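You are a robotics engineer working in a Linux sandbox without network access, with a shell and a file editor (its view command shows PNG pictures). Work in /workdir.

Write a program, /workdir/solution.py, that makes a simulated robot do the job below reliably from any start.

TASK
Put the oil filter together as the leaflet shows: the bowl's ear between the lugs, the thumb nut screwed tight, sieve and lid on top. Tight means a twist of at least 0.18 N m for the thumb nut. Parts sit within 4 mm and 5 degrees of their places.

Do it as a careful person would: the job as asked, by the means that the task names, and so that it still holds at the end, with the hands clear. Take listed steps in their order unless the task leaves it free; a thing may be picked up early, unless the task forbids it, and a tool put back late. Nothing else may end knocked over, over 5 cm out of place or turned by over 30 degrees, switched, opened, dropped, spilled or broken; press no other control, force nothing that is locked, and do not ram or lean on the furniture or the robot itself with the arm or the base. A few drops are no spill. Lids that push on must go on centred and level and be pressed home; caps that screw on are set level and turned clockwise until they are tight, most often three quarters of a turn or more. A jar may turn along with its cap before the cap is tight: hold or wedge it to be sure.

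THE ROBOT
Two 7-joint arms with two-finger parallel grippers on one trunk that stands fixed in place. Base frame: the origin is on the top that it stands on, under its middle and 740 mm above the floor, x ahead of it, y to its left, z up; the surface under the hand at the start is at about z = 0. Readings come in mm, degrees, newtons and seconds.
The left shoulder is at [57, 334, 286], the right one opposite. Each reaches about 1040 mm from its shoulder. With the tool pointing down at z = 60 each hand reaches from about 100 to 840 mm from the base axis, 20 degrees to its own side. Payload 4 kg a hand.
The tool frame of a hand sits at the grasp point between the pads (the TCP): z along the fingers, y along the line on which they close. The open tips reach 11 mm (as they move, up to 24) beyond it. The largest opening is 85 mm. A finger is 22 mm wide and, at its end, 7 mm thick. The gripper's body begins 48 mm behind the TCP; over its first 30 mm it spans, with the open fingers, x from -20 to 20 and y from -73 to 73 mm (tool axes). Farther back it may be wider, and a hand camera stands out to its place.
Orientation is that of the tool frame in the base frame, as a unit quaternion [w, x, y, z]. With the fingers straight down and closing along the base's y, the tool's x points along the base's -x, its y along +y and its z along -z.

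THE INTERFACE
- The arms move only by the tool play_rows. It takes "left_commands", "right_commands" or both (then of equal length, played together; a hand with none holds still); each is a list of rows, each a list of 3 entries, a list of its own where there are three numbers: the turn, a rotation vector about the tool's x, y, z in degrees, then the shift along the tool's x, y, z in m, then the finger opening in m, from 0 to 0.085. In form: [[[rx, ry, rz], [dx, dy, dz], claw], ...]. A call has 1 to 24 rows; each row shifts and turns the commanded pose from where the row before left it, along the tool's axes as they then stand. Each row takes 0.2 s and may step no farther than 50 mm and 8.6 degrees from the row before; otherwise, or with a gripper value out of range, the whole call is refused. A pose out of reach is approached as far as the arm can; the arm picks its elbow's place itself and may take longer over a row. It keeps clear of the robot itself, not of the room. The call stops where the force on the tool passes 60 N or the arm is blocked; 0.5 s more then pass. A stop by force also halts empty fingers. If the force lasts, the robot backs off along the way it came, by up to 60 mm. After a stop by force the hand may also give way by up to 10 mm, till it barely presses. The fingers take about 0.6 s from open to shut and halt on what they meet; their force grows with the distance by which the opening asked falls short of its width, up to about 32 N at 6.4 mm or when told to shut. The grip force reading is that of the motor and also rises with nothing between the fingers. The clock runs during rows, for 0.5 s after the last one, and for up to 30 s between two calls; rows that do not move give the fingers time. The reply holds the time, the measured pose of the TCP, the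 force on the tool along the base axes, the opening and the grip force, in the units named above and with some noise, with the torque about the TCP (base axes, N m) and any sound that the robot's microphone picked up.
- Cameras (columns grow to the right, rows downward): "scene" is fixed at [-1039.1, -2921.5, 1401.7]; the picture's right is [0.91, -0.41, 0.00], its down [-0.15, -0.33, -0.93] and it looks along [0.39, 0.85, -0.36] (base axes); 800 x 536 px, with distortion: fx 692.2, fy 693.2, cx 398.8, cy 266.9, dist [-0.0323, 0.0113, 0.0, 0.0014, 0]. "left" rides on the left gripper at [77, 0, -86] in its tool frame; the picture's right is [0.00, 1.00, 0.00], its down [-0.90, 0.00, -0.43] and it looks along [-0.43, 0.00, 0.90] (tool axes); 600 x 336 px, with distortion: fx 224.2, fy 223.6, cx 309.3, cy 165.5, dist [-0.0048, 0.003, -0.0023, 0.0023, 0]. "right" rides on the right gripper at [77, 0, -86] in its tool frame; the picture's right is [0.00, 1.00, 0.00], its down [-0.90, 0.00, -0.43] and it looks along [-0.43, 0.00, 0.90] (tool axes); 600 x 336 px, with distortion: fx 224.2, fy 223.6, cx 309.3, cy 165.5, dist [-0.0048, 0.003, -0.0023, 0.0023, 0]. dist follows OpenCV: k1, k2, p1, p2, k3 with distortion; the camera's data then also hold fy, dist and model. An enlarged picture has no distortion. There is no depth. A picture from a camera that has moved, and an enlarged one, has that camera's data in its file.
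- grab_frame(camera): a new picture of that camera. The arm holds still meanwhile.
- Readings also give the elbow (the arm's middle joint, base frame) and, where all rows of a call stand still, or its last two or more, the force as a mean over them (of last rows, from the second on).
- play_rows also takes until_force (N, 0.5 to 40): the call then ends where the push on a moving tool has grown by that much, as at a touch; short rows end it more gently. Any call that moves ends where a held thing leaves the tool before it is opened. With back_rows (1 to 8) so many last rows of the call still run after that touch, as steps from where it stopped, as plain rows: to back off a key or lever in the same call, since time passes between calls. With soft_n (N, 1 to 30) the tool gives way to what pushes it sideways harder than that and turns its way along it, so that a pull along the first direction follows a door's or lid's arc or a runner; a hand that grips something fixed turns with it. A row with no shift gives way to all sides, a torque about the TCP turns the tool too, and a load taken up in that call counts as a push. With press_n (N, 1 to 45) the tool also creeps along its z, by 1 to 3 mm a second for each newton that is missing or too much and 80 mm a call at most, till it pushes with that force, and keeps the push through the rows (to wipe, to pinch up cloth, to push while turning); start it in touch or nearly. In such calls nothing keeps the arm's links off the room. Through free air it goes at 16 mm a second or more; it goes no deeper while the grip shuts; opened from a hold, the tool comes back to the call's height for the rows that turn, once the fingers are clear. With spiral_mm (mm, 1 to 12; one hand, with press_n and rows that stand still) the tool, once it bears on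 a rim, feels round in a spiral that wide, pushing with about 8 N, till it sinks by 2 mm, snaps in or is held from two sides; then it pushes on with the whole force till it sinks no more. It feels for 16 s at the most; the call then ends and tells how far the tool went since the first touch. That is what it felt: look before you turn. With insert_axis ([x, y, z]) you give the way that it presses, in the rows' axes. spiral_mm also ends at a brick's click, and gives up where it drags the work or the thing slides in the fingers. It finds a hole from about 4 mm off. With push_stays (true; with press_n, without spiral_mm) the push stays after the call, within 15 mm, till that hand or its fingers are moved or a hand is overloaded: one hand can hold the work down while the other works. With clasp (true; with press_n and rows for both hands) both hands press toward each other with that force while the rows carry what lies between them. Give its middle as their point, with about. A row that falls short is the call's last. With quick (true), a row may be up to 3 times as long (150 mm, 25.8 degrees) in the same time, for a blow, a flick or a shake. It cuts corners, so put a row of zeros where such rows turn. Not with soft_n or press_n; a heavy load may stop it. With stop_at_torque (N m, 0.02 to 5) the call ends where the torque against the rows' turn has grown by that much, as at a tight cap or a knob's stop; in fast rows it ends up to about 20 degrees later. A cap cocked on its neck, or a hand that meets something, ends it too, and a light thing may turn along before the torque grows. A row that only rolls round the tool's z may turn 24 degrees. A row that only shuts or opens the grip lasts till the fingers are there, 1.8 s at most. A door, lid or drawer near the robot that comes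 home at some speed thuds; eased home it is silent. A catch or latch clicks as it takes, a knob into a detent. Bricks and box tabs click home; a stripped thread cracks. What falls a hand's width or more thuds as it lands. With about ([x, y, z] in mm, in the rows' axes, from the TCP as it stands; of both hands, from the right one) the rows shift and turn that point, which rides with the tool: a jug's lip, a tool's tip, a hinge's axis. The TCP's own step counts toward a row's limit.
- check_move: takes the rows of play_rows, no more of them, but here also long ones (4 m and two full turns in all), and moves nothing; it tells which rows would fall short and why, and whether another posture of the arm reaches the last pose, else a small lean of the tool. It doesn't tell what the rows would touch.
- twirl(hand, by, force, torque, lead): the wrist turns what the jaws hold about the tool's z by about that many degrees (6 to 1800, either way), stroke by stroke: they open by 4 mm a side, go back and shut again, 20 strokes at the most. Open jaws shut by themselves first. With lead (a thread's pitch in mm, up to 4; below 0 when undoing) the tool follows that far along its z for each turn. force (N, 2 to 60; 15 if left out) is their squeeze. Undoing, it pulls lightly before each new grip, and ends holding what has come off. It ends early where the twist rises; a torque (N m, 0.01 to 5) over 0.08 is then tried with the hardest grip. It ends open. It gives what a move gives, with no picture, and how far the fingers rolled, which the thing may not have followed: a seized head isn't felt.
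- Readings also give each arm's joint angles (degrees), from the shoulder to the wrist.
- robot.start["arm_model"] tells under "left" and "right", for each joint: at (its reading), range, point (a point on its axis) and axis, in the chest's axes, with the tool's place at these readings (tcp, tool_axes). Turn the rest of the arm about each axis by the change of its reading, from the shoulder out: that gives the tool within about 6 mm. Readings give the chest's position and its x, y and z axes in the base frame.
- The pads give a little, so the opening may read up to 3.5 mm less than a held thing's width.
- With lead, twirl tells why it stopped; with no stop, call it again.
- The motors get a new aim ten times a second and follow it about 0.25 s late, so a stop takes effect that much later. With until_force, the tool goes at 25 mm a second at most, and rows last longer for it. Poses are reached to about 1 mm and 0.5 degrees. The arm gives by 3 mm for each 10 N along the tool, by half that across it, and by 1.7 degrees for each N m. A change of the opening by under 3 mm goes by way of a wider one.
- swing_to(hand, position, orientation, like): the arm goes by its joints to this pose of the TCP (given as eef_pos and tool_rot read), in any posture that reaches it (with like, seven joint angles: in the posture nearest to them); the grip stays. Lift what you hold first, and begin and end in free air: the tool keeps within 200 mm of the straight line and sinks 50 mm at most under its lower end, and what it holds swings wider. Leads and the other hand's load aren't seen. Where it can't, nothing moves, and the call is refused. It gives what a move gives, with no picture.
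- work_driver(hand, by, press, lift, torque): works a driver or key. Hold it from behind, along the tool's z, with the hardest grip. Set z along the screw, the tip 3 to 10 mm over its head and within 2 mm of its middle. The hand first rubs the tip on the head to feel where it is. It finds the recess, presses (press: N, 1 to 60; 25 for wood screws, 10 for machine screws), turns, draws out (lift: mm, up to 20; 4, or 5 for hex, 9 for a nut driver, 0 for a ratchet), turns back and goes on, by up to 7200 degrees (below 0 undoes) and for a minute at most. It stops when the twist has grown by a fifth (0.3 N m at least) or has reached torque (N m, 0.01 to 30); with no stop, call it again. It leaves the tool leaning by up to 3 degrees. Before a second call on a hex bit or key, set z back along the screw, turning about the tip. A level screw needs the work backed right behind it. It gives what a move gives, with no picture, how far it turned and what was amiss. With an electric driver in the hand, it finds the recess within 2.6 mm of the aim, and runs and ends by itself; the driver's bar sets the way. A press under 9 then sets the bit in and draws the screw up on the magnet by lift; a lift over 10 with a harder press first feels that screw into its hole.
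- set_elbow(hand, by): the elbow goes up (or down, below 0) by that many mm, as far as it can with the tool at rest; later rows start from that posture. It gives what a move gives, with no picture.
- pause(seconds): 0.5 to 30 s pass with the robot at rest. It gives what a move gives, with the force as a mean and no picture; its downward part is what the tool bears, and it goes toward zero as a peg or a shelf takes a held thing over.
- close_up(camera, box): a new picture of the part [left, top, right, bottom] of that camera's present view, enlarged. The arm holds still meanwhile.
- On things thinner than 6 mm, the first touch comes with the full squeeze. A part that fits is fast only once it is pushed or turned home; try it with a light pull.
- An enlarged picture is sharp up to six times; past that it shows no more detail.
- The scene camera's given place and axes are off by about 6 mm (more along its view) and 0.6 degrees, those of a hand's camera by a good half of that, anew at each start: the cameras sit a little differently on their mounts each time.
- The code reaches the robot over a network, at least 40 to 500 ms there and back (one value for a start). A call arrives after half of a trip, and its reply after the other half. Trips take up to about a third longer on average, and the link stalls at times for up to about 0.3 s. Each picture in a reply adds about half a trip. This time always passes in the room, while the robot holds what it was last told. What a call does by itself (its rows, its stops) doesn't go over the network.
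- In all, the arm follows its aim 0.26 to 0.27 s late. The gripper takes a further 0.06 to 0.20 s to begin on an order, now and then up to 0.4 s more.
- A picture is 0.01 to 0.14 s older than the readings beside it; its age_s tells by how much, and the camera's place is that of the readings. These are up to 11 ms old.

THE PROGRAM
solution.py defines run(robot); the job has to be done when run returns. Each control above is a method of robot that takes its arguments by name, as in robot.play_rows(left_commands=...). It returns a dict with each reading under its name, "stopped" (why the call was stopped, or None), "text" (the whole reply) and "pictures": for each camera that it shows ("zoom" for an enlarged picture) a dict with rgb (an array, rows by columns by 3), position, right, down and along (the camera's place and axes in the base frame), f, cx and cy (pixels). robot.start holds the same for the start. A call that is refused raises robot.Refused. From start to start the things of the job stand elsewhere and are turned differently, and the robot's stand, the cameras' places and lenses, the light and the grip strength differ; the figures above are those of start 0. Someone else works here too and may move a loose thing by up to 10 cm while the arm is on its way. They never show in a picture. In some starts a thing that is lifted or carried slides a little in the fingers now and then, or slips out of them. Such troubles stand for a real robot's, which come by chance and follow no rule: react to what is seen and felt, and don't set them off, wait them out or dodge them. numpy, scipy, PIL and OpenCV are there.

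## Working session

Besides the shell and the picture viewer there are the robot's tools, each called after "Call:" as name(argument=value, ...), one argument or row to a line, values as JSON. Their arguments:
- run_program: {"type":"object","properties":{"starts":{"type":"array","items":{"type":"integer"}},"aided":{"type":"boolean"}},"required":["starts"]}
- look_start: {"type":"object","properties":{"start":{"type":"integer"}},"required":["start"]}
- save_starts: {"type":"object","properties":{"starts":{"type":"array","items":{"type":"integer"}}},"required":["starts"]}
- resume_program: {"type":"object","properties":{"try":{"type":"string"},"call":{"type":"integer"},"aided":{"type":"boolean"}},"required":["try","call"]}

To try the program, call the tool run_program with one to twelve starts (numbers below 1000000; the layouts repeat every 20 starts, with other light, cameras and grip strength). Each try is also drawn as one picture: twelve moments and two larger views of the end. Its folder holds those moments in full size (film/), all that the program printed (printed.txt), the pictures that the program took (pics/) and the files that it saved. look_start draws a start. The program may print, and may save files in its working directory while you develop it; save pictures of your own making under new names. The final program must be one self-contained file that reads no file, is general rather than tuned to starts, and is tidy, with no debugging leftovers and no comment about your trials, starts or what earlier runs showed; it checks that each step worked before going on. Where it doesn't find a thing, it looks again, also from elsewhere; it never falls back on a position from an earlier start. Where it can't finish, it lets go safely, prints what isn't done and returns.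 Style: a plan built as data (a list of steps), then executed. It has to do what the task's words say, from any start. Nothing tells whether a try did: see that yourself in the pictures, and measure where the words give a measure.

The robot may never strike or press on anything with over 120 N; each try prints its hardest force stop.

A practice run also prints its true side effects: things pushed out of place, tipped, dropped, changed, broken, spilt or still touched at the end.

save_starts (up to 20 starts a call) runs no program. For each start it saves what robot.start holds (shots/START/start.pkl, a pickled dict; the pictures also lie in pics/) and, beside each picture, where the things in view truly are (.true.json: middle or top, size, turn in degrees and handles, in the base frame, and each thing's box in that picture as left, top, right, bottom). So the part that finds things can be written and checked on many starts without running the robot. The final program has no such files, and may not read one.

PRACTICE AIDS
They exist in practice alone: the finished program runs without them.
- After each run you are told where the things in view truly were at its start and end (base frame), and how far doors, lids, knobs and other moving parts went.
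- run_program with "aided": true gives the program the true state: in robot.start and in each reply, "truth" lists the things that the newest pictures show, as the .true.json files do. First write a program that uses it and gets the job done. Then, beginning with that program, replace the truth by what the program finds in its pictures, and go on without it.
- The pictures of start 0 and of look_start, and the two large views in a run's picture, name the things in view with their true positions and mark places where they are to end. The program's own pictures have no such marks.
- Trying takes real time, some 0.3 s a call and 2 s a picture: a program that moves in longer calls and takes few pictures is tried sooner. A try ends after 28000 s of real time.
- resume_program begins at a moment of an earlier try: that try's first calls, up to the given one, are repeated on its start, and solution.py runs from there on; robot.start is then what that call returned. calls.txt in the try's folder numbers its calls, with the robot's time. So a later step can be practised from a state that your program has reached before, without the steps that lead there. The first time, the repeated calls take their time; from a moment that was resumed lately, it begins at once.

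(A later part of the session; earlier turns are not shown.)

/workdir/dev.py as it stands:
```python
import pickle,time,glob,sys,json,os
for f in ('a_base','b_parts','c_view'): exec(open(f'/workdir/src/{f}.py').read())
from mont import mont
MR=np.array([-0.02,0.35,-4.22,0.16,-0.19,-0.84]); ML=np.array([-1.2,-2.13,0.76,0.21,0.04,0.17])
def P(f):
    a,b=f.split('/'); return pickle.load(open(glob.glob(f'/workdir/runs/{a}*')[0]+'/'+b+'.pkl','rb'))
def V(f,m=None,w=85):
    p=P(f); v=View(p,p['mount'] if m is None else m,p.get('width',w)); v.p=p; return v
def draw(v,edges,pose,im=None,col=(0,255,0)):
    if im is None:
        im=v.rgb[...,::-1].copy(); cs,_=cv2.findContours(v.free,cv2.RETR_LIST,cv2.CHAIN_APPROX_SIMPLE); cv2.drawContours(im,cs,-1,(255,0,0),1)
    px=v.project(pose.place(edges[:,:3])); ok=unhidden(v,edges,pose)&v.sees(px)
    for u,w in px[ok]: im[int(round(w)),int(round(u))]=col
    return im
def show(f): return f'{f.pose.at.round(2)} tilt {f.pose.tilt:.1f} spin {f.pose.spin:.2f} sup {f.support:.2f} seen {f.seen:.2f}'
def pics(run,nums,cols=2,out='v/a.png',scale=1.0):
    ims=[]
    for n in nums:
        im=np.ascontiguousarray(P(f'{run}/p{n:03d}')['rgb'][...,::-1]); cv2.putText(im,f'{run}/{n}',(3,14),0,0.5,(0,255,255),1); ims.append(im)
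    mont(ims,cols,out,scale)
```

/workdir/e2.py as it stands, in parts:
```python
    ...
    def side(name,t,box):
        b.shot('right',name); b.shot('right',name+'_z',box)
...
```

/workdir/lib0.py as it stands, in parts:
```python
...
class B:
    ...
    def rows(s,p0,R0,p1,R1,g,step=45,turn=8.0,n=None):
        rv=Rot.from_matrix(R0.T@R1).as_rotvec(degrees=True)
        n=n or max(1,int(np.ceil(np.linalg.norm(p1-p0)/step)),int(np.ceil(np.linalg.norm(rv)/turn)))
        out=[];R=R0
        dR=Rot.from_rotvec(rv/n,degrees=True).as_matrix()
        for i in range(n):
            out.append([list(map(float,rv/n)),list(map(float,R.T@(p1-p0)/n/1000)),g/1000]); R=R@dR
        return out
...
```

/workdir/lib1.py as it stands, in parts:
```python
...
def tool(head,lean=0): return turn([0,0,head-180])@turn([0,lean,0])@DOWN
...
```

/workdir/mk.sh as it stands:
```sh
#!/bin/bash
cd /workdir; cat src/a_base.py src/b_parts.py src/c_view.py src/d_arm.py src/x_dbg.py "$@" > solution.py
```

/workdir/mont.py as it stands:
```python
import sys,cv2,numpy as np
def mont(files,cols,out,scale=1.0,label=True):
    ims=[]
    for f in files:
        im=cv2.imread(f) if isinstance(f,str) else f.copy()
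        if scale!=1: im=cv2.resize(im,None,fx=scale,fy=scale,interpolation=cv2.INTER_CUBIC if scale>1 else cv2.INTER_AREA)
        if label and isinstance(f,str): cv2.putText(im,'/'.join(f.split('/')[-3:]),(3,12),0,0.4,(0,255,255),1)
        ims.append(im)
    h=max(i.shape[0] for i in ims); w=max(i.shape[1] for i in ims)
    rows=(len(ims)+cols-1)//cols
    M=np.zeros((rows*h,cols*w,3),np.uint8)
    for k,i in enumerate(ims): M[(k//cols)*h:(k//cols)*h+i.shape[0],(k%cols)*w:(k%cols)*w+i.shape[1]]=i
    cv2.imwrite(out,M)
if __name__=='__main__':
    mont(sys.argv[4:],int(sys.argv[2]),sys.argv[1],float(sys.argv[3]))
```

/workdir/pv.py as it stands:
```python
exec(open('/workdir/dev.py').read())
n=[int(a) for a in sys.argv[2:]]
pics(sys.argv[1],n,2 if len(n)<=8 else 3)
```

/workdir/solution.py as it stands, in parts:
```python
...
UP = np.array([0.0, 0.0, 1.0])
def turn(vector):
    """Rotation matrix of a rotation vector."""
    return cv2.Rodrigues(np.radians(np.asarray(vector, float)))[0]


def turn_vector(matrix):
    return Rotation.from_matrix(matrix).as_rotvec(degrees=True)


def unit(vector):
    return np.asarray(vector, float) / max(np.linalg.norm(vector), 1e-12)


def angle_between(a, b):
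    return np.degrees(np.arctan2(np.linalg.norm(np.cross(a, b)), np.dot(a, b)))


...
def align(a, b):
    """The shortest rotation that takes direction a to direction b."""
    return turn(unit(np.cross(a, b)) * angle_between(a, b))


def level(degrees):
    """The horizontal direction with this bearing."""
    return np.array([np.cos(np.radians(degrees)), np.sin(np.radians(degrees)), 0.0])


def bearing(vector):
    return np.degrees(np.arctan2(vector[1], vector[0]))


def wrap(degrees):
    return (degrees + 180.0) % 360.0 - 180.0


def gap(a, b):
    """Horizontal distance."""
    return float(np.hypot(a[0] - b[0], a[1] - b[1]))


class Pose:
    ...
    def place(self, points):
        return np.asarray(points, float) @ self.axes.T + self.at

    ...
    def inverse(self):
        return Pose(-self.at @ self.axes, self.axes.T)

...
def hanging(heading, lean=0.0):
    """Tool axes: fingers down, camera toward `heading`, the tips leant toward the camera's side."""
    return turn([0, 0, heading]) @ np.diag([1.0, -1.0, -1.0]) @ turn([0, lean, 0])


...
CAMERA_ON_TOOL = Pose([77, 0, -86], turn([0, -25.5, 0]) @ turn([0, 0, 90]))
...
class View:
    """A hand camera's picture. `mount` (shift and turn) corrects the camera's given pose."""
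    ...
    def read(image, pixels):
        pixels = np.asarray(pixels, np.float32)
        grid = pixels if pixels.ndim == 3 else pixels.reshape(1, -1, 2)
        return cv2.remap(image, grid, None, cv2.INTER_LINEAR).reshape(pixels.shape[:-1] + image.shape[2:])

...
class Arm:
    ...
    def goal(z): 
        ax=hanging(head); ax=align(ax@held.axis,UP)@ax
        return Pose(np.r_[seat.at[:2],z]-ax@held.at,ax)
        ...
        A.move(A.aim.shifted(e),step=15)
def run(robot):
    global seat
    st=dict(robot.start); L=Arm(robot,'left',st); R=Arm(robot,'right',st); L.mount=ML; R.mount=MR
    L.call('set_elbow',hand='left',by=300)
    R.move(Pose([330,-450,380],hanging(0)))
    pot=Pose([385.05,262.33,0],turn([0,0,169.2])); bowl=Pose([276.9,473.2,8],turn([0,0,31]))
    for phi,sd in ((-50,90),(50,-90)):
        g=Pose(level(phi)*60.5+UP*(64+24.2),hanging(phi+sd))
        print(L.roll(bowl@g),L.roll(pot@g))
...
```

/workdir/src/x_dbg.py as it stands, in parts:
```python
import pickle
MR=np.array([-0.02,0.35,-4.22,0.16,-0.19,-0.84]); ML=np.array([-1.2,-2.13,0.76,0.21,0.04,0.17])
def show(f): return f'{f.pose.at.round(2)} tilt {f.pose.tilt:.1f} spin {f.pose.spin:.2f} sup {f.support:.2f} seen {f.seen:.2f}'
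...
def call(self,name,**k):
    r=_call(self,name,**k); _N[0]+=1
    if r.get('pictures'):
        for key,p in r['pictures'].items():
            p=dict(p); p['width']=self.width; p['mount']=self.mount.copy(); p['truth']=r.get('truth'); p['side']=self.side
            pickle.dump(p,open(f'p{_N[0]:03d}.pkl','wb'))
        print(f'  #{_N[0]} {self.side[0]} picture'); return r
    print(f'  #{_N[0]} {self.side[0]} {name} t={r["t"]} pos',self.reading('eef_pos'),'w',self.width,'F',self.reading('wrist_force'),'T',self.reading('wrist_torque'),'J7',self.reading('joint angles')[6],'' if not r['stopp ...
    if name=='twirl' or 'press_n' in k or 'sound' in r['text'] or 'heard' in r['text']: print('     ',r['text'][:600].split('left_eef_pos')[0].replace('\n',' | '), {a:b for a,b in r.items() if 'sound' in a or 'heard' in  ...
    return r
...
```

View /workdir/v/a.png

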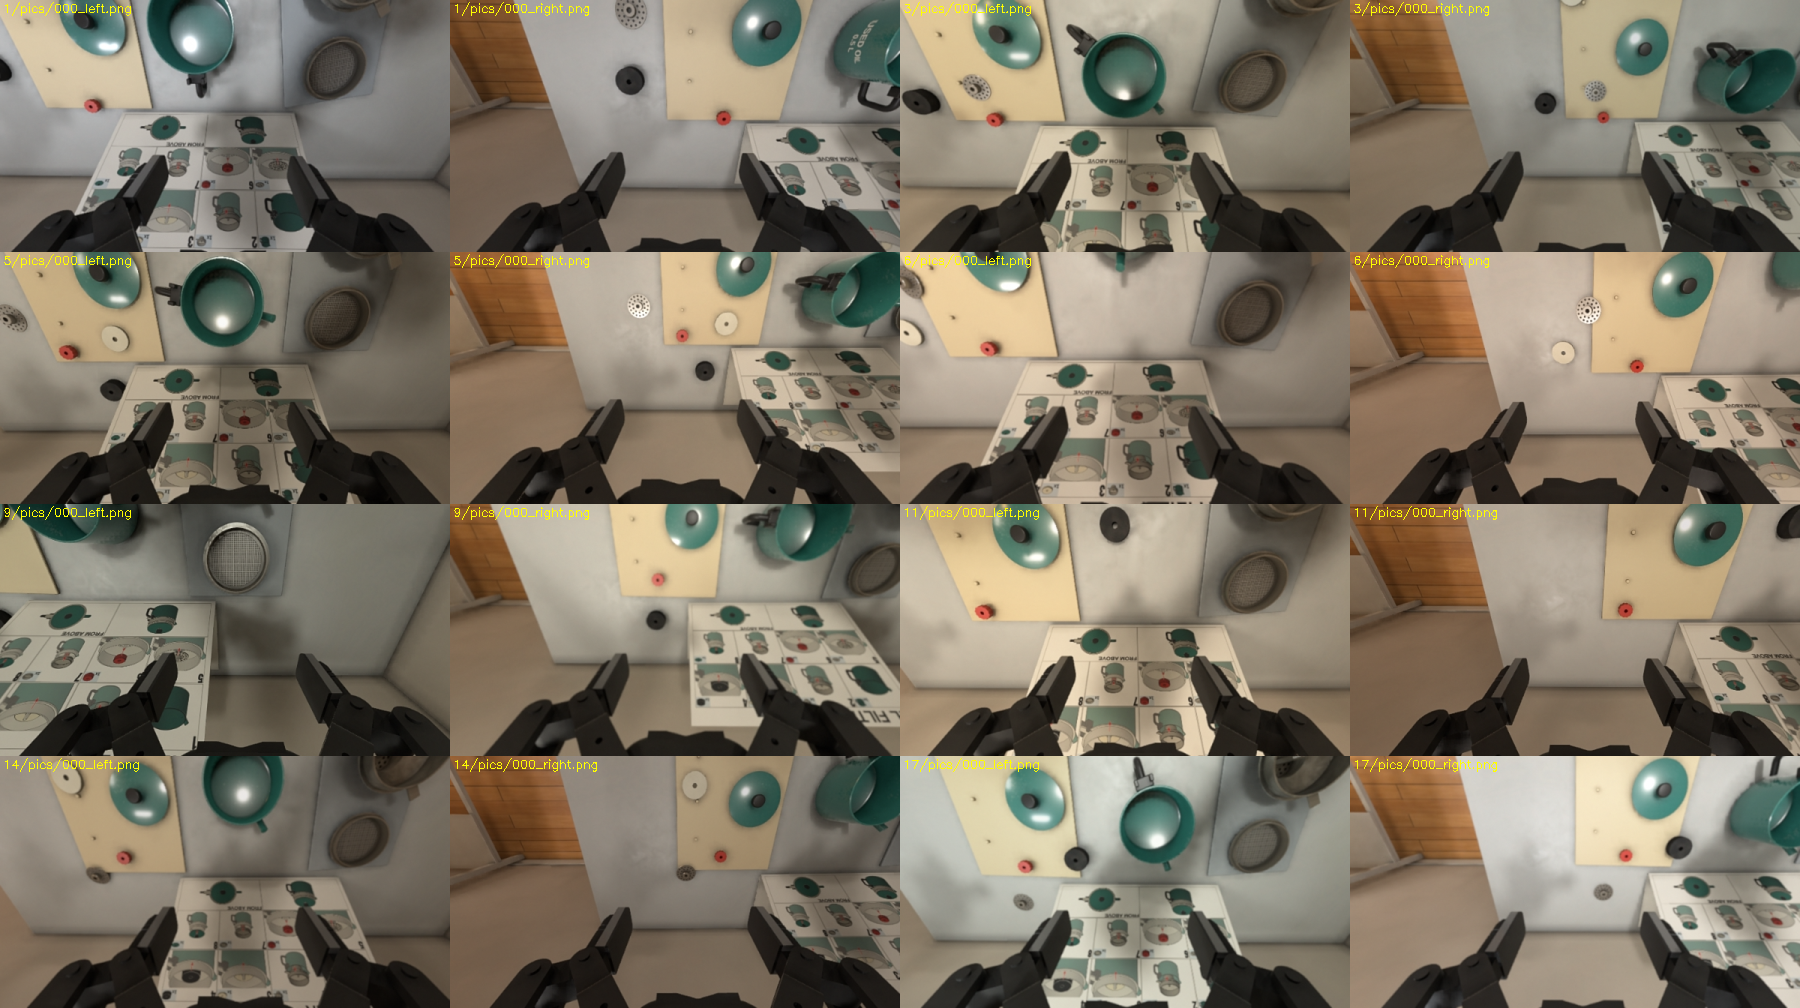

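```bash
cd /workdir && cat > src/d_arm.py <<'E'
# ---------------------------------------------------------------------- arms

UPPER_ARM, FOREARM, HAND = 420.9, 314.3, 309.5
NEAREST, FARTHEST = 252.0, 728.0  # from the shoulder to the wrist
WIDEST_ROLL = 158.0


class Arm:
    """One arm with its gripper and camera."""

    def __init__(self, robot, side, readings):
        self.robot, self.side, self.readings = robot, side, readings
        self.sign = 1 if side == "left" else -1
        self.shoulder = np.array([60.0, 330.0 * self.sign, 286.0])
        self.mount = np.zeros(6)  # of the camera, see View
        self.bias = np.zeros(3)   # of the position reading, which is less exact than the camera's
        self.opening = 85.0

    def reading(self, name):
        return np.array(self.readings[f"{self.side}_{name}"], float)

    @property
    def pose(self):
        return Pose(self.reading("eef_pos") + self.bias,
                    Rotation.from_quat(np.roll(self.reading("tool_rot"), -1)).as_matrix())

    @property
    def width(self):
        return float(self.reading("width"))

    def call(self, name, **arguments):
        reply = getattr(self.robot, name)(**arguments)
        self.readings.update(reply)
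        return reply

    def roll(self, pose):
        """The camera's heading, counted from the direction in which the arm reaches out."""
        upright = align(pose.axis, -UP) @ pose.axes
        return wrap(bearing(upright[:, 0]) - bearing(pose.at - self.shoulder))

    def elbow(self, wrist):
        """The elbow's highest place for this place of the wrist."""
        span, out = np.linalg.norm(wrist - self.shoulder), unit(wrist - self.shoulder)
        along = np.clip((UPPER_ARM ** 2 - FOREARM ** 2 + span ** 2) / (2 * span), 0, UPPER_ARM)
        return self.shoulder + along * out + np.sqrt(UPPER_ARM ** 2 - along ** 2) * unit(UP - out[2] * out)

    def strain(self, pose):
        """0 for an easy pose, more near the joints' stops, infinite beyond them."""
        wrist = pose.place([0, 0, -HAND])
        span = np.linalg.norm(wrist - self.shoulder)
        if not NEAREST < span < FARTHEST or gap(wrist, self.shoulder) < 90:
            return np.inf
        forearm = unit(wrist - self.elbow(wrist))
        hinge = np.cross(forearm, pose.axis)
        bend = angle_between(forearm, pose.axis)
        twist = angle_between(hinge, np.cross(UP, wrist - self.shoulder))
        roll = max(angle_between(hinge, -pose.axes[:, 1]), abs(self.roll(pose)))
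        if not 6 < bend < 112 or twist > 100 or roll > WIDEST_ROLL:
            return np.inf
        return (max(290 - span, span - 700, 0) / 20 + max(20 - bend, bend - 100, 0) / 10
                + max(twist - 30, 0) / 40 + max(roll - 120, 0) / 40)

    def course(self, goal):
        """The pose as a function of the share of the way; the wrist never rolls through its stop."""
        start = self.pose
        last_joint = -self.sign * self.reading("joint angles")[6]
        first_roll, last_roll = last_joint + wrap(self.roll(start) - last_joint), self.roll(goal)
        first_lean, last_lean = (turn_vector(align(-UP, pose.axis)) for pose in (start, goal))
        nearest = min(gap(start.at, self.shoulder), gap(goal.at, self.shoulder), 260.0)

        def between(share):
            at = start.at + share * (goal.at - start.at)
            outward = bearing(at - self.shoulder)
            at += level(outward) * max(nearest - gap(at, self.shoulder), 0)
            return Pose(at, turn(first_lean + share * (last_lean - first_lean))
                        @ hanging(outward + first_roll + share * (last_roll - first_roll)))

        return between

    def path(self, goal, step):
        """Poses on the way to the goal, close enough together to be played as rows."""
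        between, count = self.course(goal), 1
        while True:
            poses = [between(share) for share in np.linspace(0, 1, count + 1)]
            changes = [a.inverse() @ b for a, b in zip(poses, poses[1:])]
            longest = max(max(np.linalg.norm(c.at) / step, np.linalg.norm(turn_vector(c.axes)) / 8.3) for c in changes)
            if longest <= 1 and (count > 1 or abs(self.roll(poses[0]) - self.roll(poses[1])) < 90):
                return poses[1:]
            count = max(int(np.ceil(count * longest)), count + 1)

    def play(self, rows, **options):
        """Play (turn, shift) rows; returns why the call was stopped, or None."""
        commands = [[np.asarray(spin, float).tolist(), (np.asarray(shift) / 1000).tolist(), self.opening / 1000]
                    for spin, shift in rows]
        return self.call("play_rows", **{f"{self.side}_commands": commands}, **options)["stopped"]

    def follow(self, poses, **options):
        """Go through the poses; returns why the hand stopped short, or None."""
        poses = [self.pose] + poses
        for first in range(0, len(poses) - 1, 24):
            stretch = poses[first:first + 25]
            changes = [a.inverse() @ b for a, b in zip(stretch, stretch[1:])]
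            stopped = self.play([(turn_vector(change.axes), change.at) for change in changes], **options)
            miss = stretch[-1].inverse() @ self.pose
            if stopped or np.linalg.norm(miss.at) > 8 or np.linalg.norm(turn_vector(miss.axes)) > 3:
                return stopped or "the arm fell short"
        return None

    def move(self, goal, step=45.0, **options):
        return self.follow(self.path(goal, step), **options)

    def grip(self, opening):
        self.opening = float(np.clip(opening, 0, 85))
        self.play([(np.zeros(3), np.zeros(3))])

    def lift_elbow(self):
        if np.linalg.norm(self.reading("elbow") - self.elbow(self.pose.place([0, 0, -HAND]))) > 90:
            self.call("set_elbow", hand=self.side, by=300)

    def look(self, point=None, radius=0.0):
        """A picture, enlarged to show this radius round a point if one is given."""
        if point is None:
            picture = self.call("grab_frame", camera=self.side)["pictures"][self.side]
        else:
            lens = self.robot.start["pictures"][self.side]
            size = np.array(lens["rgb"].shape[1::-1], float)
            local = (self.pose @ CAMERA_ON_TOOL).local(point)
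            depth = max(local[2], 20.0)
            span = 2 * lens["f"] * radius * np.linalg.norm(local) / depth ** 2
            half = size / 2 * np.clip(span / size[1], 1 / 5, 1)
            middle = np.clip([lens["cx"], lens["cy"]] + lens["f"] * local[:2] / depth, half, size - half)
            box = np.round(np.r_[middle - half, middle + half]).astype(int).tolist()
            picture = self.call("close_up", camera=self.side, box=box)["pictures"]["zoom"]
        view = View(picture, self.mount, self.width)
        self.bias = view.tool.at - self.reading("eef_pos")
        return view


E
cat > e10.py <<'E'
SIGHT=Pose([0,0,0])
def facing(point,distance,heading,lean):
    axes=hanging(heading,lean)
    return Pose(point-axes@CAMERA_ON_TOOL.place([0,0,distance]),axes)
def run(robot):
    st=dict(robot.start); L=Arm(robot,'left',st); R=Arm(robot,'right',st)
    T={t['name']:t for t in robot.start['truth']}
    def go(A,g):
        s=A.strain(g); r=A.move(g); print('strain',round(s,2),r,np.round(A.reading('joint angles')),(A.pose.at-g.at).round(1), np.linalg.norm(A.reading("elbow") - A.elbow(A.pose.place([0, 0, -HAND]))).round())
    for A,y in ((L,380),(R,-130)):
        A.lift_elbow()
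        go(A,Pose([380,y,360],hanging(0)))
    for A,y in ((L,380),(R,-130)):
        go(A,facing(np.array([430,y,0.]),450,0,25.5)); A.look()
        go(A,facing(np.array([190,y,0.]),480,0,0)); A.look()
        for t in st['truth']: T[t['name']]=t
    for A in (L,R):
      for t in list(T.values()):
        if 'board' in t['name'] or 'leaf' in t['name']: continue
        if (t['centre'][1]>125)==(A is L) and t['centre'][0]<420: A.look(np.array(t['centre']),max(t['size'])/2+20)
    lid=np.array(T['oil pot lid']['centre'],float)*[1,1,0]+[0,0,18]
    go(L,Pose([200,600,380],hanging(60)))
    for A in (R,L):
        az=bearing(lid-A.shoulder)
        for roll,lean,d in ((-120,10,290),(-60,35,270),(0,-10,340),(0,25,250),(60,35,270),(120,10,290)):
            go(A,facing(lid,d,az+roll,lean)); A.look(lid,80)
        if A is R: go(R,Pose([250,-600,380],hanging(-60)))
E
./mk.sh e10.py; sed -i "s/^def run(robot):/def run(robot):/" solution.py; python3 - <<'E'
s=open('/workdir/src/x_dbg.py').read()
s=s.replace("    print(f'  #{_N[0]} {self.side[0]} {name} t=","    if VERBOSE or r['stopped']: print(f'  #{_N[0]} {self.side[0]} {name} t=").replace("print(f'  #{_N[0]} {self.side[0]} picture'); return r","return r").replace("import pickle","import pickle\nVERBOSE=False").replace("p['side']=self.side","p['side']=self.side; p['eef']=self.reading('eef_pos'); p['rot']=self.reading('tool_rot')")
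open('/workdir/src/x_dbg.py','w').write(s)
E
./mk.sh e10.py
```

```text
(no output)
```

Call:
run_program(
  starts=[20,23],
  aided=true,
)

```text
start 20: the program ran to its end; ended at 71 s after 43 calls; force stops 0; side effects: none; picture: runs/014_start20/film.png
truly, at the start (base frame, mm): oil pot middle [373.0, 264.0, 56.0], turned 169.0 degrees; strainer bowl middle [288.0, 480.0, 49.0], turned 31.0 degrees; felt disc middle [244.0, -224.0, 4.0], turned -48.0 degrees; charcoal cartridge middle [154.0, 59.0, 11.0], turned -141.0 degrees; pressure plate middle [467.0, 36.0, 15.0], turned 74.0 degrees; crumb sieve middle [442.0, 470.0, 21.0], turned -91.0 degrees; oil pot lid middle [345.0, 24.0, 27.0], turned -90.0 degrees; thumb nut middle [508.0, -118.0, 17.0], turned -70.0 degrees; oil filter leaflet middle [630.0, 234.0, 133.0], turned -90.0 degrees; beige prep board middle [365.0, -31.0, 7.0], turned -90.0 degrees; grey prep board middle [354.0, 471.0, 4.0], turned -91.0 degrees
truly, at the end (base frame, mm): oil pot middle [373.0, 264.0, 56.0], turned 169.0 degrees; strainer bowl middle [288.0, 480.0, 49.0], turned 31.0 degrees; felt disc middle [244.0, -224.0, 4.0], turned -48.0 degrees; charcoal cartridge middle [154.0, 59.0, 11.0], turned -141.0 degrees; pressure plate middle [467.0, 36.0, 15.0], turned 74.0 degrees; crumb sieve middle [442.0, 470.0, 21.0], turned -91.0 degrees; oil pot lid middle [345.0, 24.0, 27.0], turned -90.0 degrees; thumb nut middle [508.0, -118.0, 17.0], turned -70.0 degrees; beige prep board middle [365.0, -31.0, 7.0], turned -90.0 degrees; oil filter leaflet middle [630.0, 234.0, 133.0], turned -90.0 degrees
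strain 0.0 None [-21.   2. -12.  95.   0.  83.   8.] [ 0.2 -0.8 -0.5] 8.0
strain 0.0 None [ 49.   9.  21.  88.  -3.  84. -28.] [ 0.1 -1.8 -0.1] 14.0
strain 0.0 None [-22. -13.  -6. 117. -11.  52.  22.] [0.5 0.9 1.5] 8.0
strain 0.0 None [-22.  -6. -10. 105.  -1.  81.  12.] [-0.7 -2.1 -2.9] 5.0
strain 0.0 None [ 58.  -3.  13. 109.  22.  57. -54.] [-1.1  0.8  0.3] 9.0
strain 0.0 None [ 54.   2.  17.  97.  -0.  81. -37.] [ 0.   1.7 -0.9] 2.0
strain 0.0 None [-45.  -1.  17.  94.   0.  88.   3.] [-0.5  4.3  3.1] 7.0
strain 0.2 None [  71.   29.   24.   92.   -3.   66. -116.] [-1.2 -2.7 -2.1] 45.0
strain 0.53 None [  98.   27.   22.  113.   36.   46. -114.] [2.  1.1 2.4] 50.0
strain 0.0 None [ 42.  49. -23.  51.  16.  93.  -8.] [ 0.9  0.1 -0.7] 58.0
strain 0.91 None [ 23.  18. -34. 128.  48.  15. -47.] [-1.7  1.9  0.7] 65.0
strain 0.53 None [-26.  64. -88. 111.  44.  50.  39.] [-0.6 -0.7 -0.2] 337.0
strain 0.2 None [  8.  60. -88.  90.  50.  86.  76.] [-0.4  0.6 -3.2] 293.0
strain 0.0 None [-120.   20.  -90.   88.   21.   91.  -29.] [ 0.5 -3.   2.1] 141.0
strain 0.22 None [ 16.  30. -40.  96.  11.  64. 109.] [ 2.2 -1.5 -0.2] 102.0
strain 0.64 None [-18.  30. -43. 117. -24.  40. 106.] [-2.4 -0.9  2.3] 116.0
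strain 0.0 None [52. 41. 12. 64. -7. 86.  5.] [ 0.1  0.2 -1.9] 21.0
strain 1.11 None [ 51.  11.   6. 136. -15.   8.  16.] [ 1.5  0.6 -0.8] 5.0
strain 0.64 None [128.  41.  72. 119.  -8.  37. -72.] [-0.1 -0.4  1.2] 216.0
strain 0.22 None [ 94.  39.  71.  99. -28.  71. -90.] [ 2.2 -1.7 -0.3] 189.0

start 23: the program ran to its end; ended at 71 s after 43 calls; force stops 0; side effects: none; picture: runs/014_start23/film.png
truly, at the start (base frame, mm): oil pot middle [401.0, 135.0, 56.0], turned -131.0 degrees; strainer bowl middle [253.0, 415.0, 49.0], turned 96.0 degrees; felt disc middle [233.0, -236.0, 12.0], turned -48.0 degrees; charcoal cartridge middle [478.0, -312.0, 11.0], turned -134.0 degrees; pressure plate middle [446.0, -179.0, 15.0], turned -177.0 degrees; crumb sieve middle [430.0, 398.0, 21.0], turned -94.0 degrees; oil pot lid middle [345.0, -76.0, 27.0], turned -90.0 degrees; thumb nut middle [516.0, -156.0, 17.0], turned 162.0 degrees; beige prep board middle [365.0, -131.0, 7.0], turned -90.0 degrees; oil filter leaflet middle [633.0, 147.0, 133.0], turned -90.0 degrees
truly, at the end (base frame, mm): oil pot middle [401.0, 135.0, 56.0], turned -131.0 degrees; strainer bowl middle [253.0, 415.0, 49.0], turned 96.0 degrees; felt disc middle [233.0, -236.0, 12.0], turned -48.0 degrees; charcoal cartridge middle [478.0, -312.0, 11.0], turned -134.0 degrees; pressure plate middle [446.0, -179.0, 15.0], turned -177.0 degrees; crumb sieve middle [430.0, 398.0, 21.0], turned -94.0 degrees; oil pot lid middle [345.0, -76.0, 27.0], turned -90.0 degrees; thumb nut middle [516.0, -156.0, 17.0], turned 162.0 degrees; beige prep board middle [365.0, -131.0, 7.0], turned -90.0 degrees; oil filter leaflet middle [633.0, 147.0, 133.0], turned -90.0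 degrees
strain 0.0 None [-3.  1.  6. 95. -0. 83.  9.] [-0.1 -0.5  1.3] 4.0
strain 0.0 None [ 23.   9. -11.  87.   2.  84. -34.] [ 0.4 -0.6 -0.8] 16.0
strain 0.0 None [ -4. -13.   8. 117.  -5.  51.  14.] [-0.2  0.6  0.5] 22.0
strain 0.0 None [ -4.  -7.   6. 105.   1.  81.  10.] [ 1.  -0.8 -0.6] 10.0
strain 0.0 None [ 28.  -2. -15. 108.  20.  56. -52.] [-0.4  0.3  0.3] 2.0
strain 0.0 None [ 26.   3. -12.  96.   1.  81. -38.] [ 0.  -0.2 -0.3] 9.0
strain 0.0 None [-29.  -2.  33.  95.   1.  87.   2.] [-1.4  0.6 -0.7] 12.0
strain 0.24 None [  43.   20.   -4.  104.   11.   62. -131.] [ 0.4 -0.1 -0.1] 14.0
strain 0.73 None [  70.   22.  -11.  123.   50.   55. -137.] [-0.3  0.5  0.4] 30.0
strain 0.0 None [ 18.  44. -48.  72.  28.  87. -21.] [ 0.8 -1.5 -0.1] 132.0
strain 2.41 None [-14.  19. -67. 139.  72.  21. -72.] [-1.2  0.9 -1.2] 115.0
strain 0.73 None [ -43.   77. -105.  122.   58.   62.   22.] [ 0.   0.5 -0. ] 436.0
strain 0.24 None [  -7.   67. -104.  103.   55.   93.   61.] [ 0.6 -0.4  0.3] 378.0
strain 0.0 None [-116.   31. -100.   89.   30.   96.  -42.] [ 2.4 -1.8 -0.7] 211.0
strain 0.17 None [ 36.  36. -26.  81.   7.  71. 115.] [ 1.8  0.8 -2.2] 74.0
strain 0.4 None [  7.  33. -28. 106. -30.  44. 106.] [-0.7  0.3  0.1] 83.0
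strain 0.0 None [ 60.  55.  18.  36. -14. 101.   6.] [-0.3 -1.4 -0.3] 26.0
strain 0.64 None [ 78.  20.  30. 123. -40.  18.  39.] [0.7 1.7 1.3] 54.0
strain 0.4 None [119.  40.  56. 107.   4.  40. -81.] [-0.6 -0.1 -0.7] 161.0
strain 0.17 None [ 88.  41.  53.  83. -24.  74. -99.] [-0.2 -0.8 -1. ] 139.0
```

```bash
cd /workdir && ls runs/014_start23/*.pkl | xargs -n1 basename | tr '\n' ' '; python3 pv.py 014_start23 $(ls runs/014_start23/*.pkl | xargs -n1 basename | sed 's/p0*//;s/.pkl//' | head -18)
```

```text
p005.pkl p007.pkl p009.pkl p011.pkl p012.pkl p013.pkl p014.pkl p015.pkl p018.pkl p020.pkl p022.pkl p024.pkl p026.pkl p028.pkl p033.pkl p035.pkl p037.pkl p039.pkl p041.pkl p043.pkl 
```

View /workdir/v/a.png

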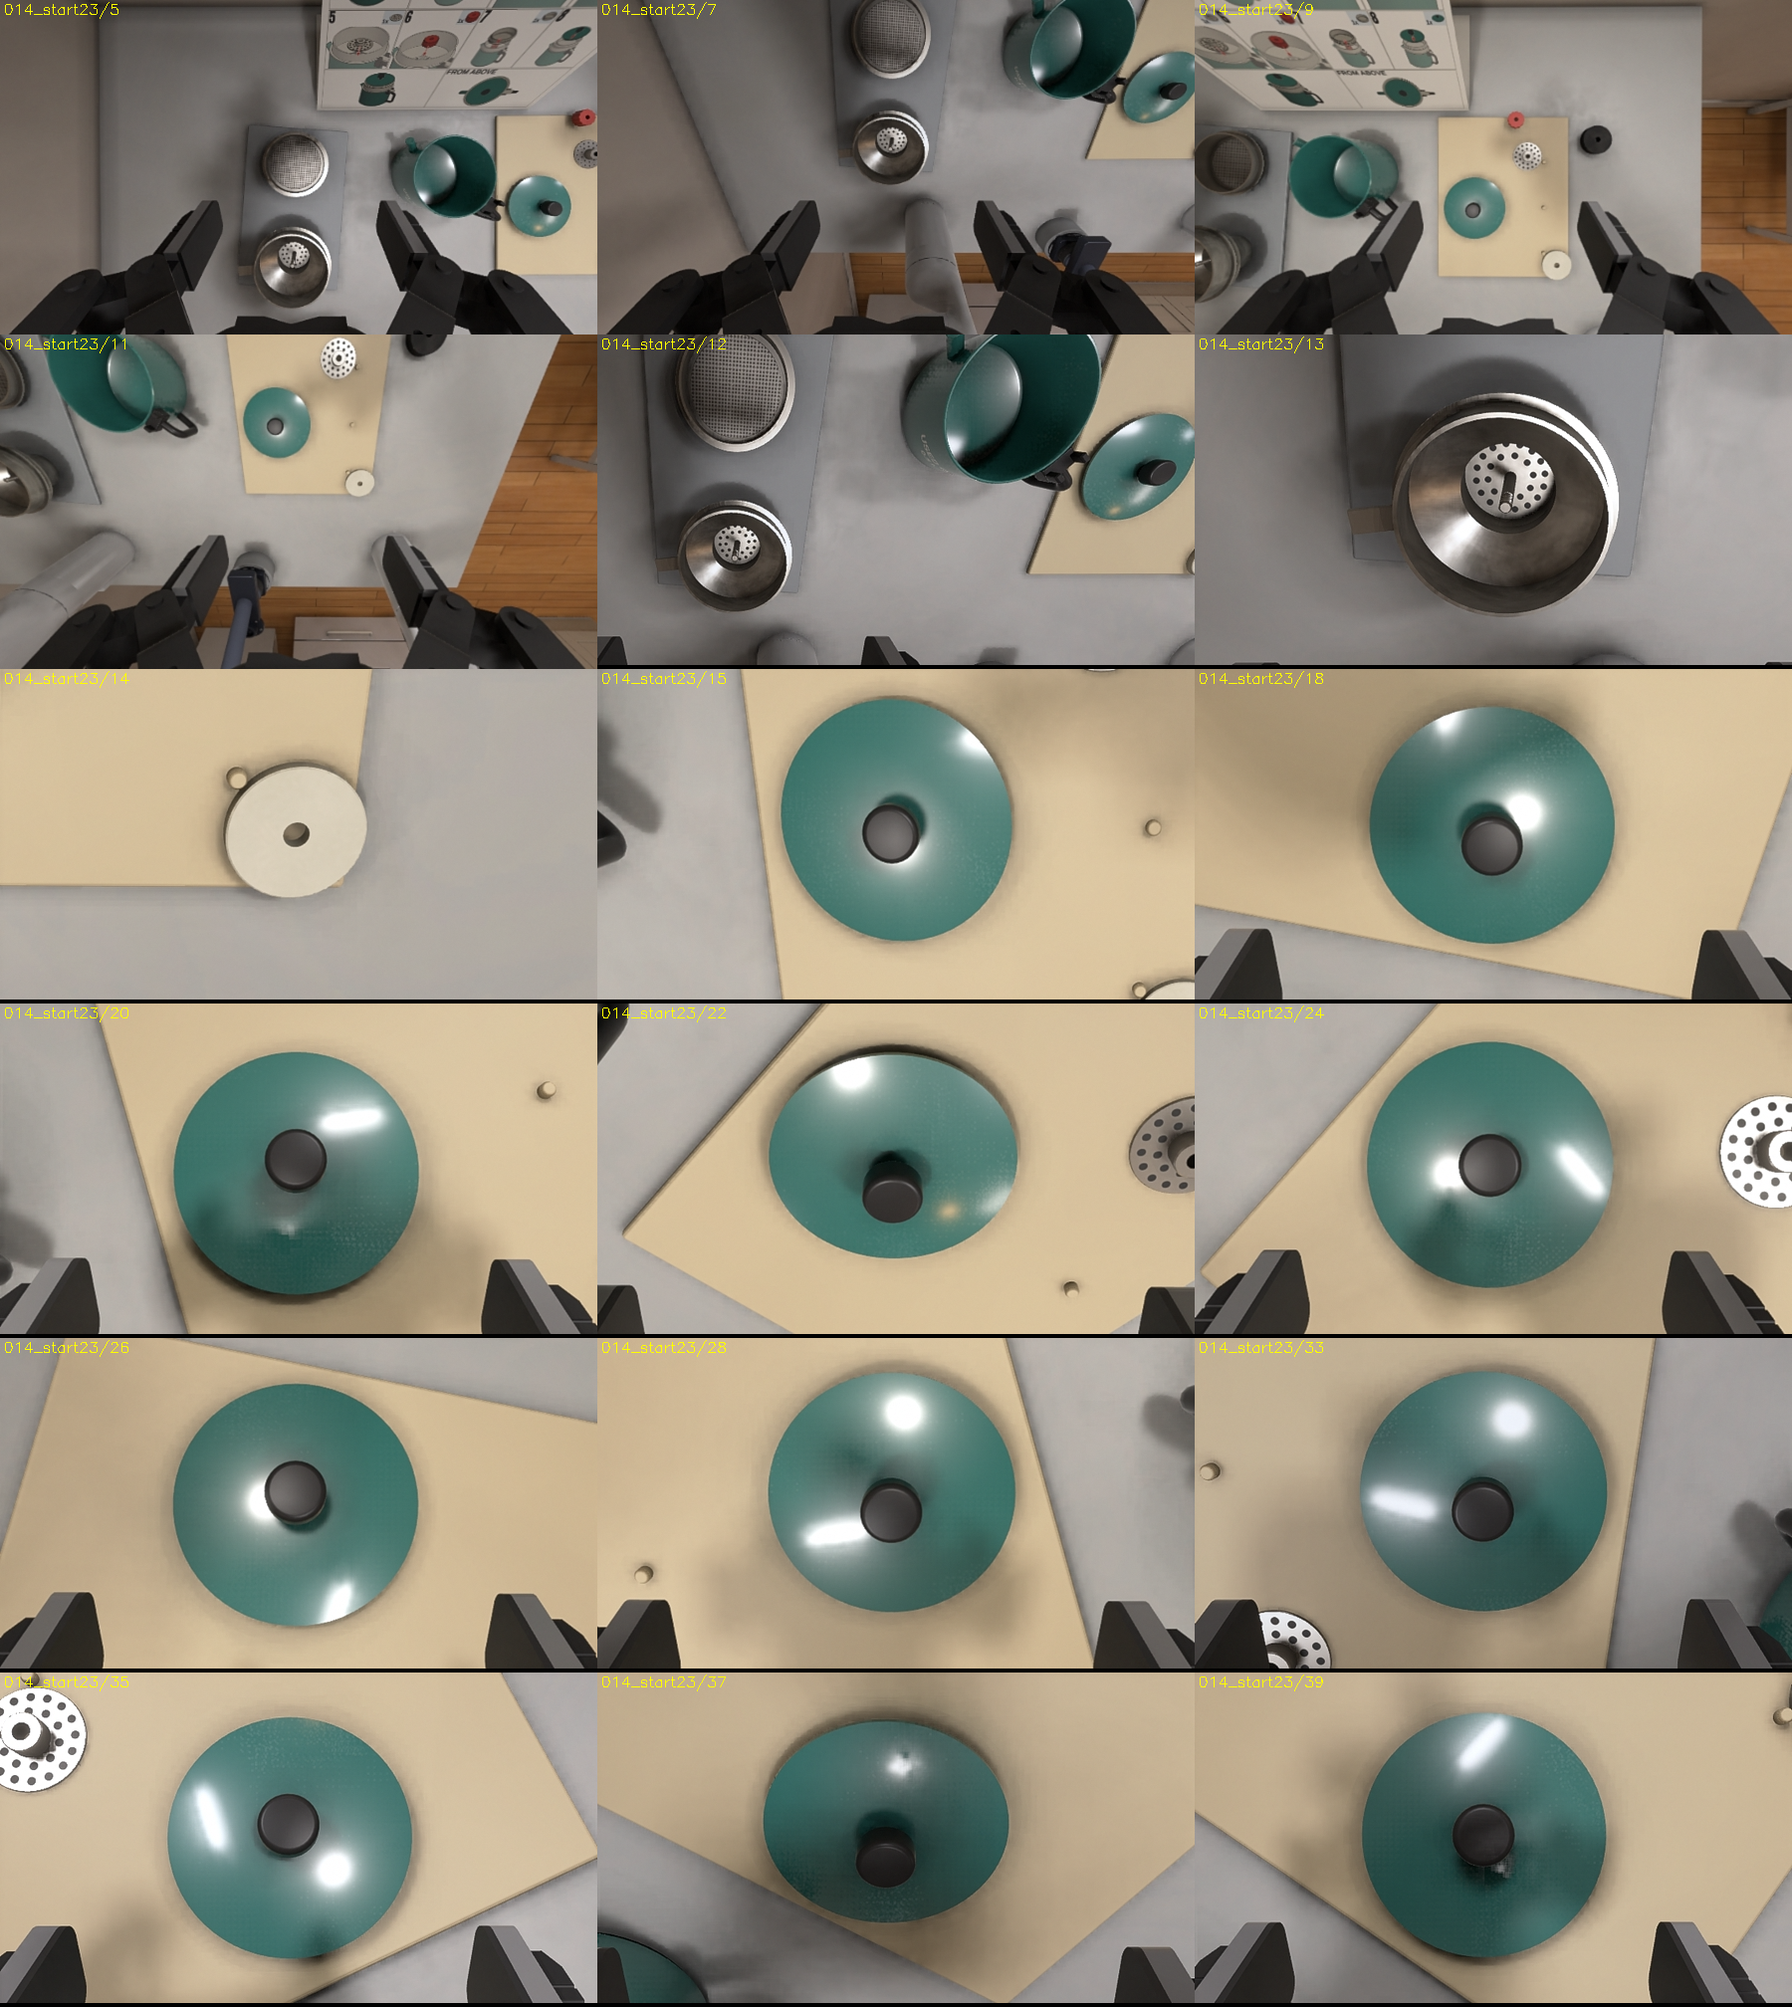

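```bash
cd /workdir && cat > t_b.py <<'E'
exec(open('dev.py').read()); exec(open('src/d_arm.py').read())
np.set_printoptions(suppress=True,precision=2,linewidth=150)
def facing(point,distance,heading,lean,aside=0,up=0):
    axes=hanging(heading,lean)
    return Pose(point-axes@CAMERA_ON_TOOL.place(distance*unit([np.tan(np.radians(aside)),-np.tan(np.radians(up)),1])),axes)
L=Arm(None,'left',{}); R=Arm(None,'right',{})
def ev(views):
    lid=np.array([345,24,18.]); az=bearing(lid-R.shoulder)
    cams=[facing(lid,d,az+r,l,a,u)@CAMERA_ON_TOOL for r,l,d,a,u in views]
    def f(x):
        o=[]
        for c in cams:
            q=(c@Pose(x[:3],turn(x[3:6]))).local(lid+x[6:9]); n=np.linalg.norm(q); o+=[q[0]/q[2]*n/0.1,q[1]/q[2]*n/0.1,(n*(1+x[9]/1000))/0.5]
        return np.array(o)
    J=np.array([(f(np.eye(10)[i]*1e-3)-f(np.zeros(10)))/1e-3 for i in range(10)]).T
    C=np.linalg.inv(J.T@J); print('sd',np.sqrt(np.diag(C)))
    for p in ([0,0,20],[0,0,80],[0,60,50]):
        q=CAMERA_ON_TOOL.local(p); g=lambda x:(CAMERA_ON_TOOL@Pose(x[:3],turn(x[3:6]))).place(q)
        G=np.array([(g(np.eye(6)[i]*1e-3)-g(np.zeros(6)))/1e-3 for i in range(6)]).T; print('  ',p,np.sqrt(np.diag(G@C[:6,:6]@G.T)),end='')
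    print()
    for r,l,d,a,u in views:
        o=[]
        for A in (L,R):
            for lid in ([345,24,18.],[238,28,18],[345,-76,18],[245,-76,18],[420,24,18]):
                g=facing(np.array(lid),d,bearing(lid-A.shoulder)+r,l,a,u); o.append(A.strain(g))
        print('    ',(r,l,d,a,u),np.array(o),'z',g.at[2].round())
ev([(-120,10,290,0,0),(-60,35,270,0,0),(0,-10,340,0,0),(0,25,250,0,0),(60,35,270,0,0),(120,10,290,0,0)])
ev([(-120,0,280,0,15),(-45,0,310,-30,20),(0,-15,330,0,0),(0,20,270,0,0),(45,0,310,30,20),(120,0,280,0,15)])
ev([(-120,0,280,0,15),(-30,0,320,30,20),(0,-15,330,0,0),(0,20,270,0,0),(30,0,320,-30,20),(120,0,280,0,15)])
ev([(-120,0,280,0,15),(0,15,320,30,0),(0,-15,310,0,10),(0,15,320,-30,0),(120,0,280,0,15)])
ev([(-120,0,270,0,20),(-90,0,330,-30,15),(0,20,270,0,0),(0,-15,310,0,15),(90,0,330,30,15),(120,0,270,0,20)])
E
python3 t_b.py
```

```text
sd [4.78e-01 9.22e-01 2.14e+00 1.91e-01 9.69e-02 6.91e+09 4.75e-02 4.85e-02 3.12e-01 7.30e+00]
   [0, 0, 20] [2.27e+04 2.88e+09 1.08e+04]   [0, 0, 80] [1.87e+03 2.37e+08 8.91e+02]   [0, 60, 50] [6.53e+09 1.32e+09 3.12e+09]
     (-120, 10, 290, 0, 0) [0.22 0.25 0.17 0.2  0.19 0.2  0.23 0.24 0.28 0.17] z 199.0
     (-60, 35, 270, 0, 0) [0.64 0.8  0.4  0.55 0.47 0.53 0.68 0.73 0.86 0.39] z 170.0
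     (0, -10, 340, 0, 0) [0.   0.   0.   0.   0.   0.   0.   0.   0.   0.59] z 223.0
     (0, 25, 250, 0, 0) [1.11  inf 0.64 0.96 0.8  0.91 1.59 2.41  inf 0.58] z 158.0
     (60, 35, 270, 0, 0) [0.64 0.8  0.4  0.55 0.47 0.53 0.68 0.73 0.86 0.39] z 170.0
     (120, 10, 290, 0, 0) [0.22 0.25 0.17 0.2  0.19 0.2  0.23 0.24 0.28 0.17] z 199.0
sd [0.48 0.48 0.44 0.12 0.1  0.03 0.05 0.05 0.32 1.55]
   [0, 0, 20] [0.3  0.27 0.41]   [0, 0, 80] [0.21 0.18 0.41]   [0, 60, 50] [0.26 0.22 0.43]
     (-120, 0, 280, 0, 15) [0.07 0.09 0.06 0.07 0.07 0.07 0.08 0.08 0.1  0.06] z 207.0
     (-45, 0, 310, -30, 20) [0. 0. 0. 0. 0. 0. 0. 0. 0. 0.] z 203.0
     (0, -15, 330, 0, 0) [0.   0.    inf 0.   0.65 0.   0.   0.   0.    inf] z 206.0
     (0, 20, 270, 0, 0) [0.   0.   0.   0.   0.   0.   0.   0.   1.21 0.  ] z 180.0
     (45, 0, 310, 30, 20) [0. 0. 0. 0. 0. 0. 0. 0. 0. 0.] z 203.0
     (120, 0, 280, 0, 15) [0.07 0.09 0.06 0.07 0.07 0.07 0.08 0.08 0.1  0.06] z 207.0
sd [0.48 0.5  0.46 0.12 0.1  0.02 0.05 0.05 0.31 1.18]
   [0, 0, 20] [0.36 0.27 0.42]   [0, 0, 80] [0.24 0.18 0.42]   [0, 60, 50] [0.3  0.22 0.43]
     (-120, 0, 280, 0, 15) [0.07 0.09 0.06 0.07 0.07 0.07 0.08 0.08 0.1  0.06] z 207.0
     (-30, 0, 320, 30, 20) [0. 0. 0. 0. 0. 0. 0. 0. 0. 0.] z 212.0
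     (0, -15, 330, 0, 0) [0.   0.    inf 0.   0.65 0.   0.   0.   0.    inf] z 206.0
     (0, 20, 270, 0, 0) [0.   0.   0.   0.   0.   0.   0.   0.   1.21 0.  ] z 180.0
     (30, 0, 320, -30, 20) [0. 0. 0. 0. 0. 0. 0. 0. 0. 0.] z 212.0
     (120, 0, 280, 0, 15) [0.07 0.09 0.06 0.07 0.07 0.07 0.08 0.08 0.1  0.06] z 207.0
sd [0.61 1.21 0.56 0.27 0.12 0.02 0.06 0.06 0.37 1.52]
   [0, 0, 20] [0.74 0.33 0.46]   [0, 0, 80] [0.47 0.22 0.46]   [0, 60, 50] [0.6  0.28 0.48]
     (-120, 0, 280, 0, 15) [0.07 0.09 0.06 0.07 0.07 0.07 0.08 0.08 0.1  0.06] z 207.0
     (0, 15, 320, 30, 0) [0. 0. 0. 0. 0. 0. 0. 0. 0. 0.] z 187.0
     (0, -15, 310, 0, 10) [0.   0.   0.   0.   0.   0.   0.   0.   0.   0.07] z 222.0
     (0, 15, 320, -30, 0) [0. 0. 0. 0. 0. 0. 0. 0. 0. 0.] z 187.0
     (120, 0, 280, 0, 15) [0.07 0.09 0.06 0.07 0.07 0.07 0.08 0.08 0.1  0.06] z 207.0
sd [0.41 0.76 0.49 0.17 0.08 0.02 0.05 0.05 0.3  1.69]
   [0, 0, 20] [0.46 0.23 0.45]   [0, 0, 80] [0.3  0.16 0.45]   [0, 60, 50] [0.38 0.19 0.45]
     (-120, 0, 270, 0, 20) [0.14 0.17 0.12 0.13 0.13 0.13 0.15 0.16 0.19 0.12] z 201.0
     (-90, 0, 330, -30, 15) [0.   0.   0.   0.   0.   0.   0.   0.   0.25 0.  ] z 215.0
     (0, 20, 270, 0, 0) [0.   0.   0.   0.   0.   0.   0.   0.   1.21 0.  ] z 180.0
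     (0, -15, 310, 0, 15) [0. 0. 0. 0. 0. 0. 0. 0. 0. 0.] z 235.0
     (90, 0, 330, 30, 15) [0.   0.   0.   0.   0.   0.   0.   0.   0.25 0.  ] z 215.0
     (120, 0, 270, 0, 20) [0.14 0.17 0.12 0.13 0.13 0.13 0.15 0.16 0.19 0.12] z 201.0
```

```bash
cd /workdir && cat > e10.py <<'E'
def facing(point,distance,heading,lean,aside=0,up=0):
    axes=hanging(heading,lean)
    return Pose(point-axes@CAMERA_ON_TOOL.place(distance*unit([np.tan(np.radians(aside)),-np.tan(np.radians(up)),1])),axes)
def run(robot):
    st=dict(robot.start); L=Arm(robot,'left',st); R=Arm(robot,'right',st)
    T={t['name']:t for t in robot.start['truth']}; idx={}
    def go(A,g):
        A.lift_elbow(); r=A.move(g)
        if r: print(r)
    for A,y in ((L,380),(R,-130)): go(A,Pose([380,y,360],hanging(0)))
    for x,d,lean in ((430,450,25.5),(190,480,0)):
        for A,y in ((L,380),(R,-130)): go(A,facing(np.array([x,y,0.]),d,0,lean))
        for A,y in ((L,380),(R,-130)):
            v=A.look(); idx.setdefault('survey',[]).append(_N[0])
            for t in st['truth']: T[t['name']]=t
            for t in list(st['truth']):
                if 'board' in t['name'] or 'leaf' in t['name']: continue
                if (t['centre'][1]>125)==(A is L) and (t['centre'][0]<330)==(x<300): A.look(np.array(t['centre']),max(t['size'])/2+20); idx[t['name']]=_N[0]
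    lid=np.array(T['oil pot lid']['centre'],float)*[1,1,0]+[0,0,18]
    go(L,Pose([200,600,380],hanging(60)))
    for A in (R,L):
        az=bearing(lid-A.shoulder)
        for roll,lean,d,a,u in [(-120,0,280,0,15),(-45,0,310,-30,20),(0,-15,310,0,15),(0,20,270,0,0),(45,0,310,30,20),(120,0,280,0,15)]:
            go(A,facing(lid,d,az+roll,lean,a,u)); A.look(lid,80); idx.setdefault(A.side,[]).append(_N[0])
        if A is R: go(R,Pose([250,-600,380],hanging(-60)))
    pickle.dump((idx,T),open('idx.pkl','wb'))
E
./mk.sh e10.py
```

```text
(no output)
```

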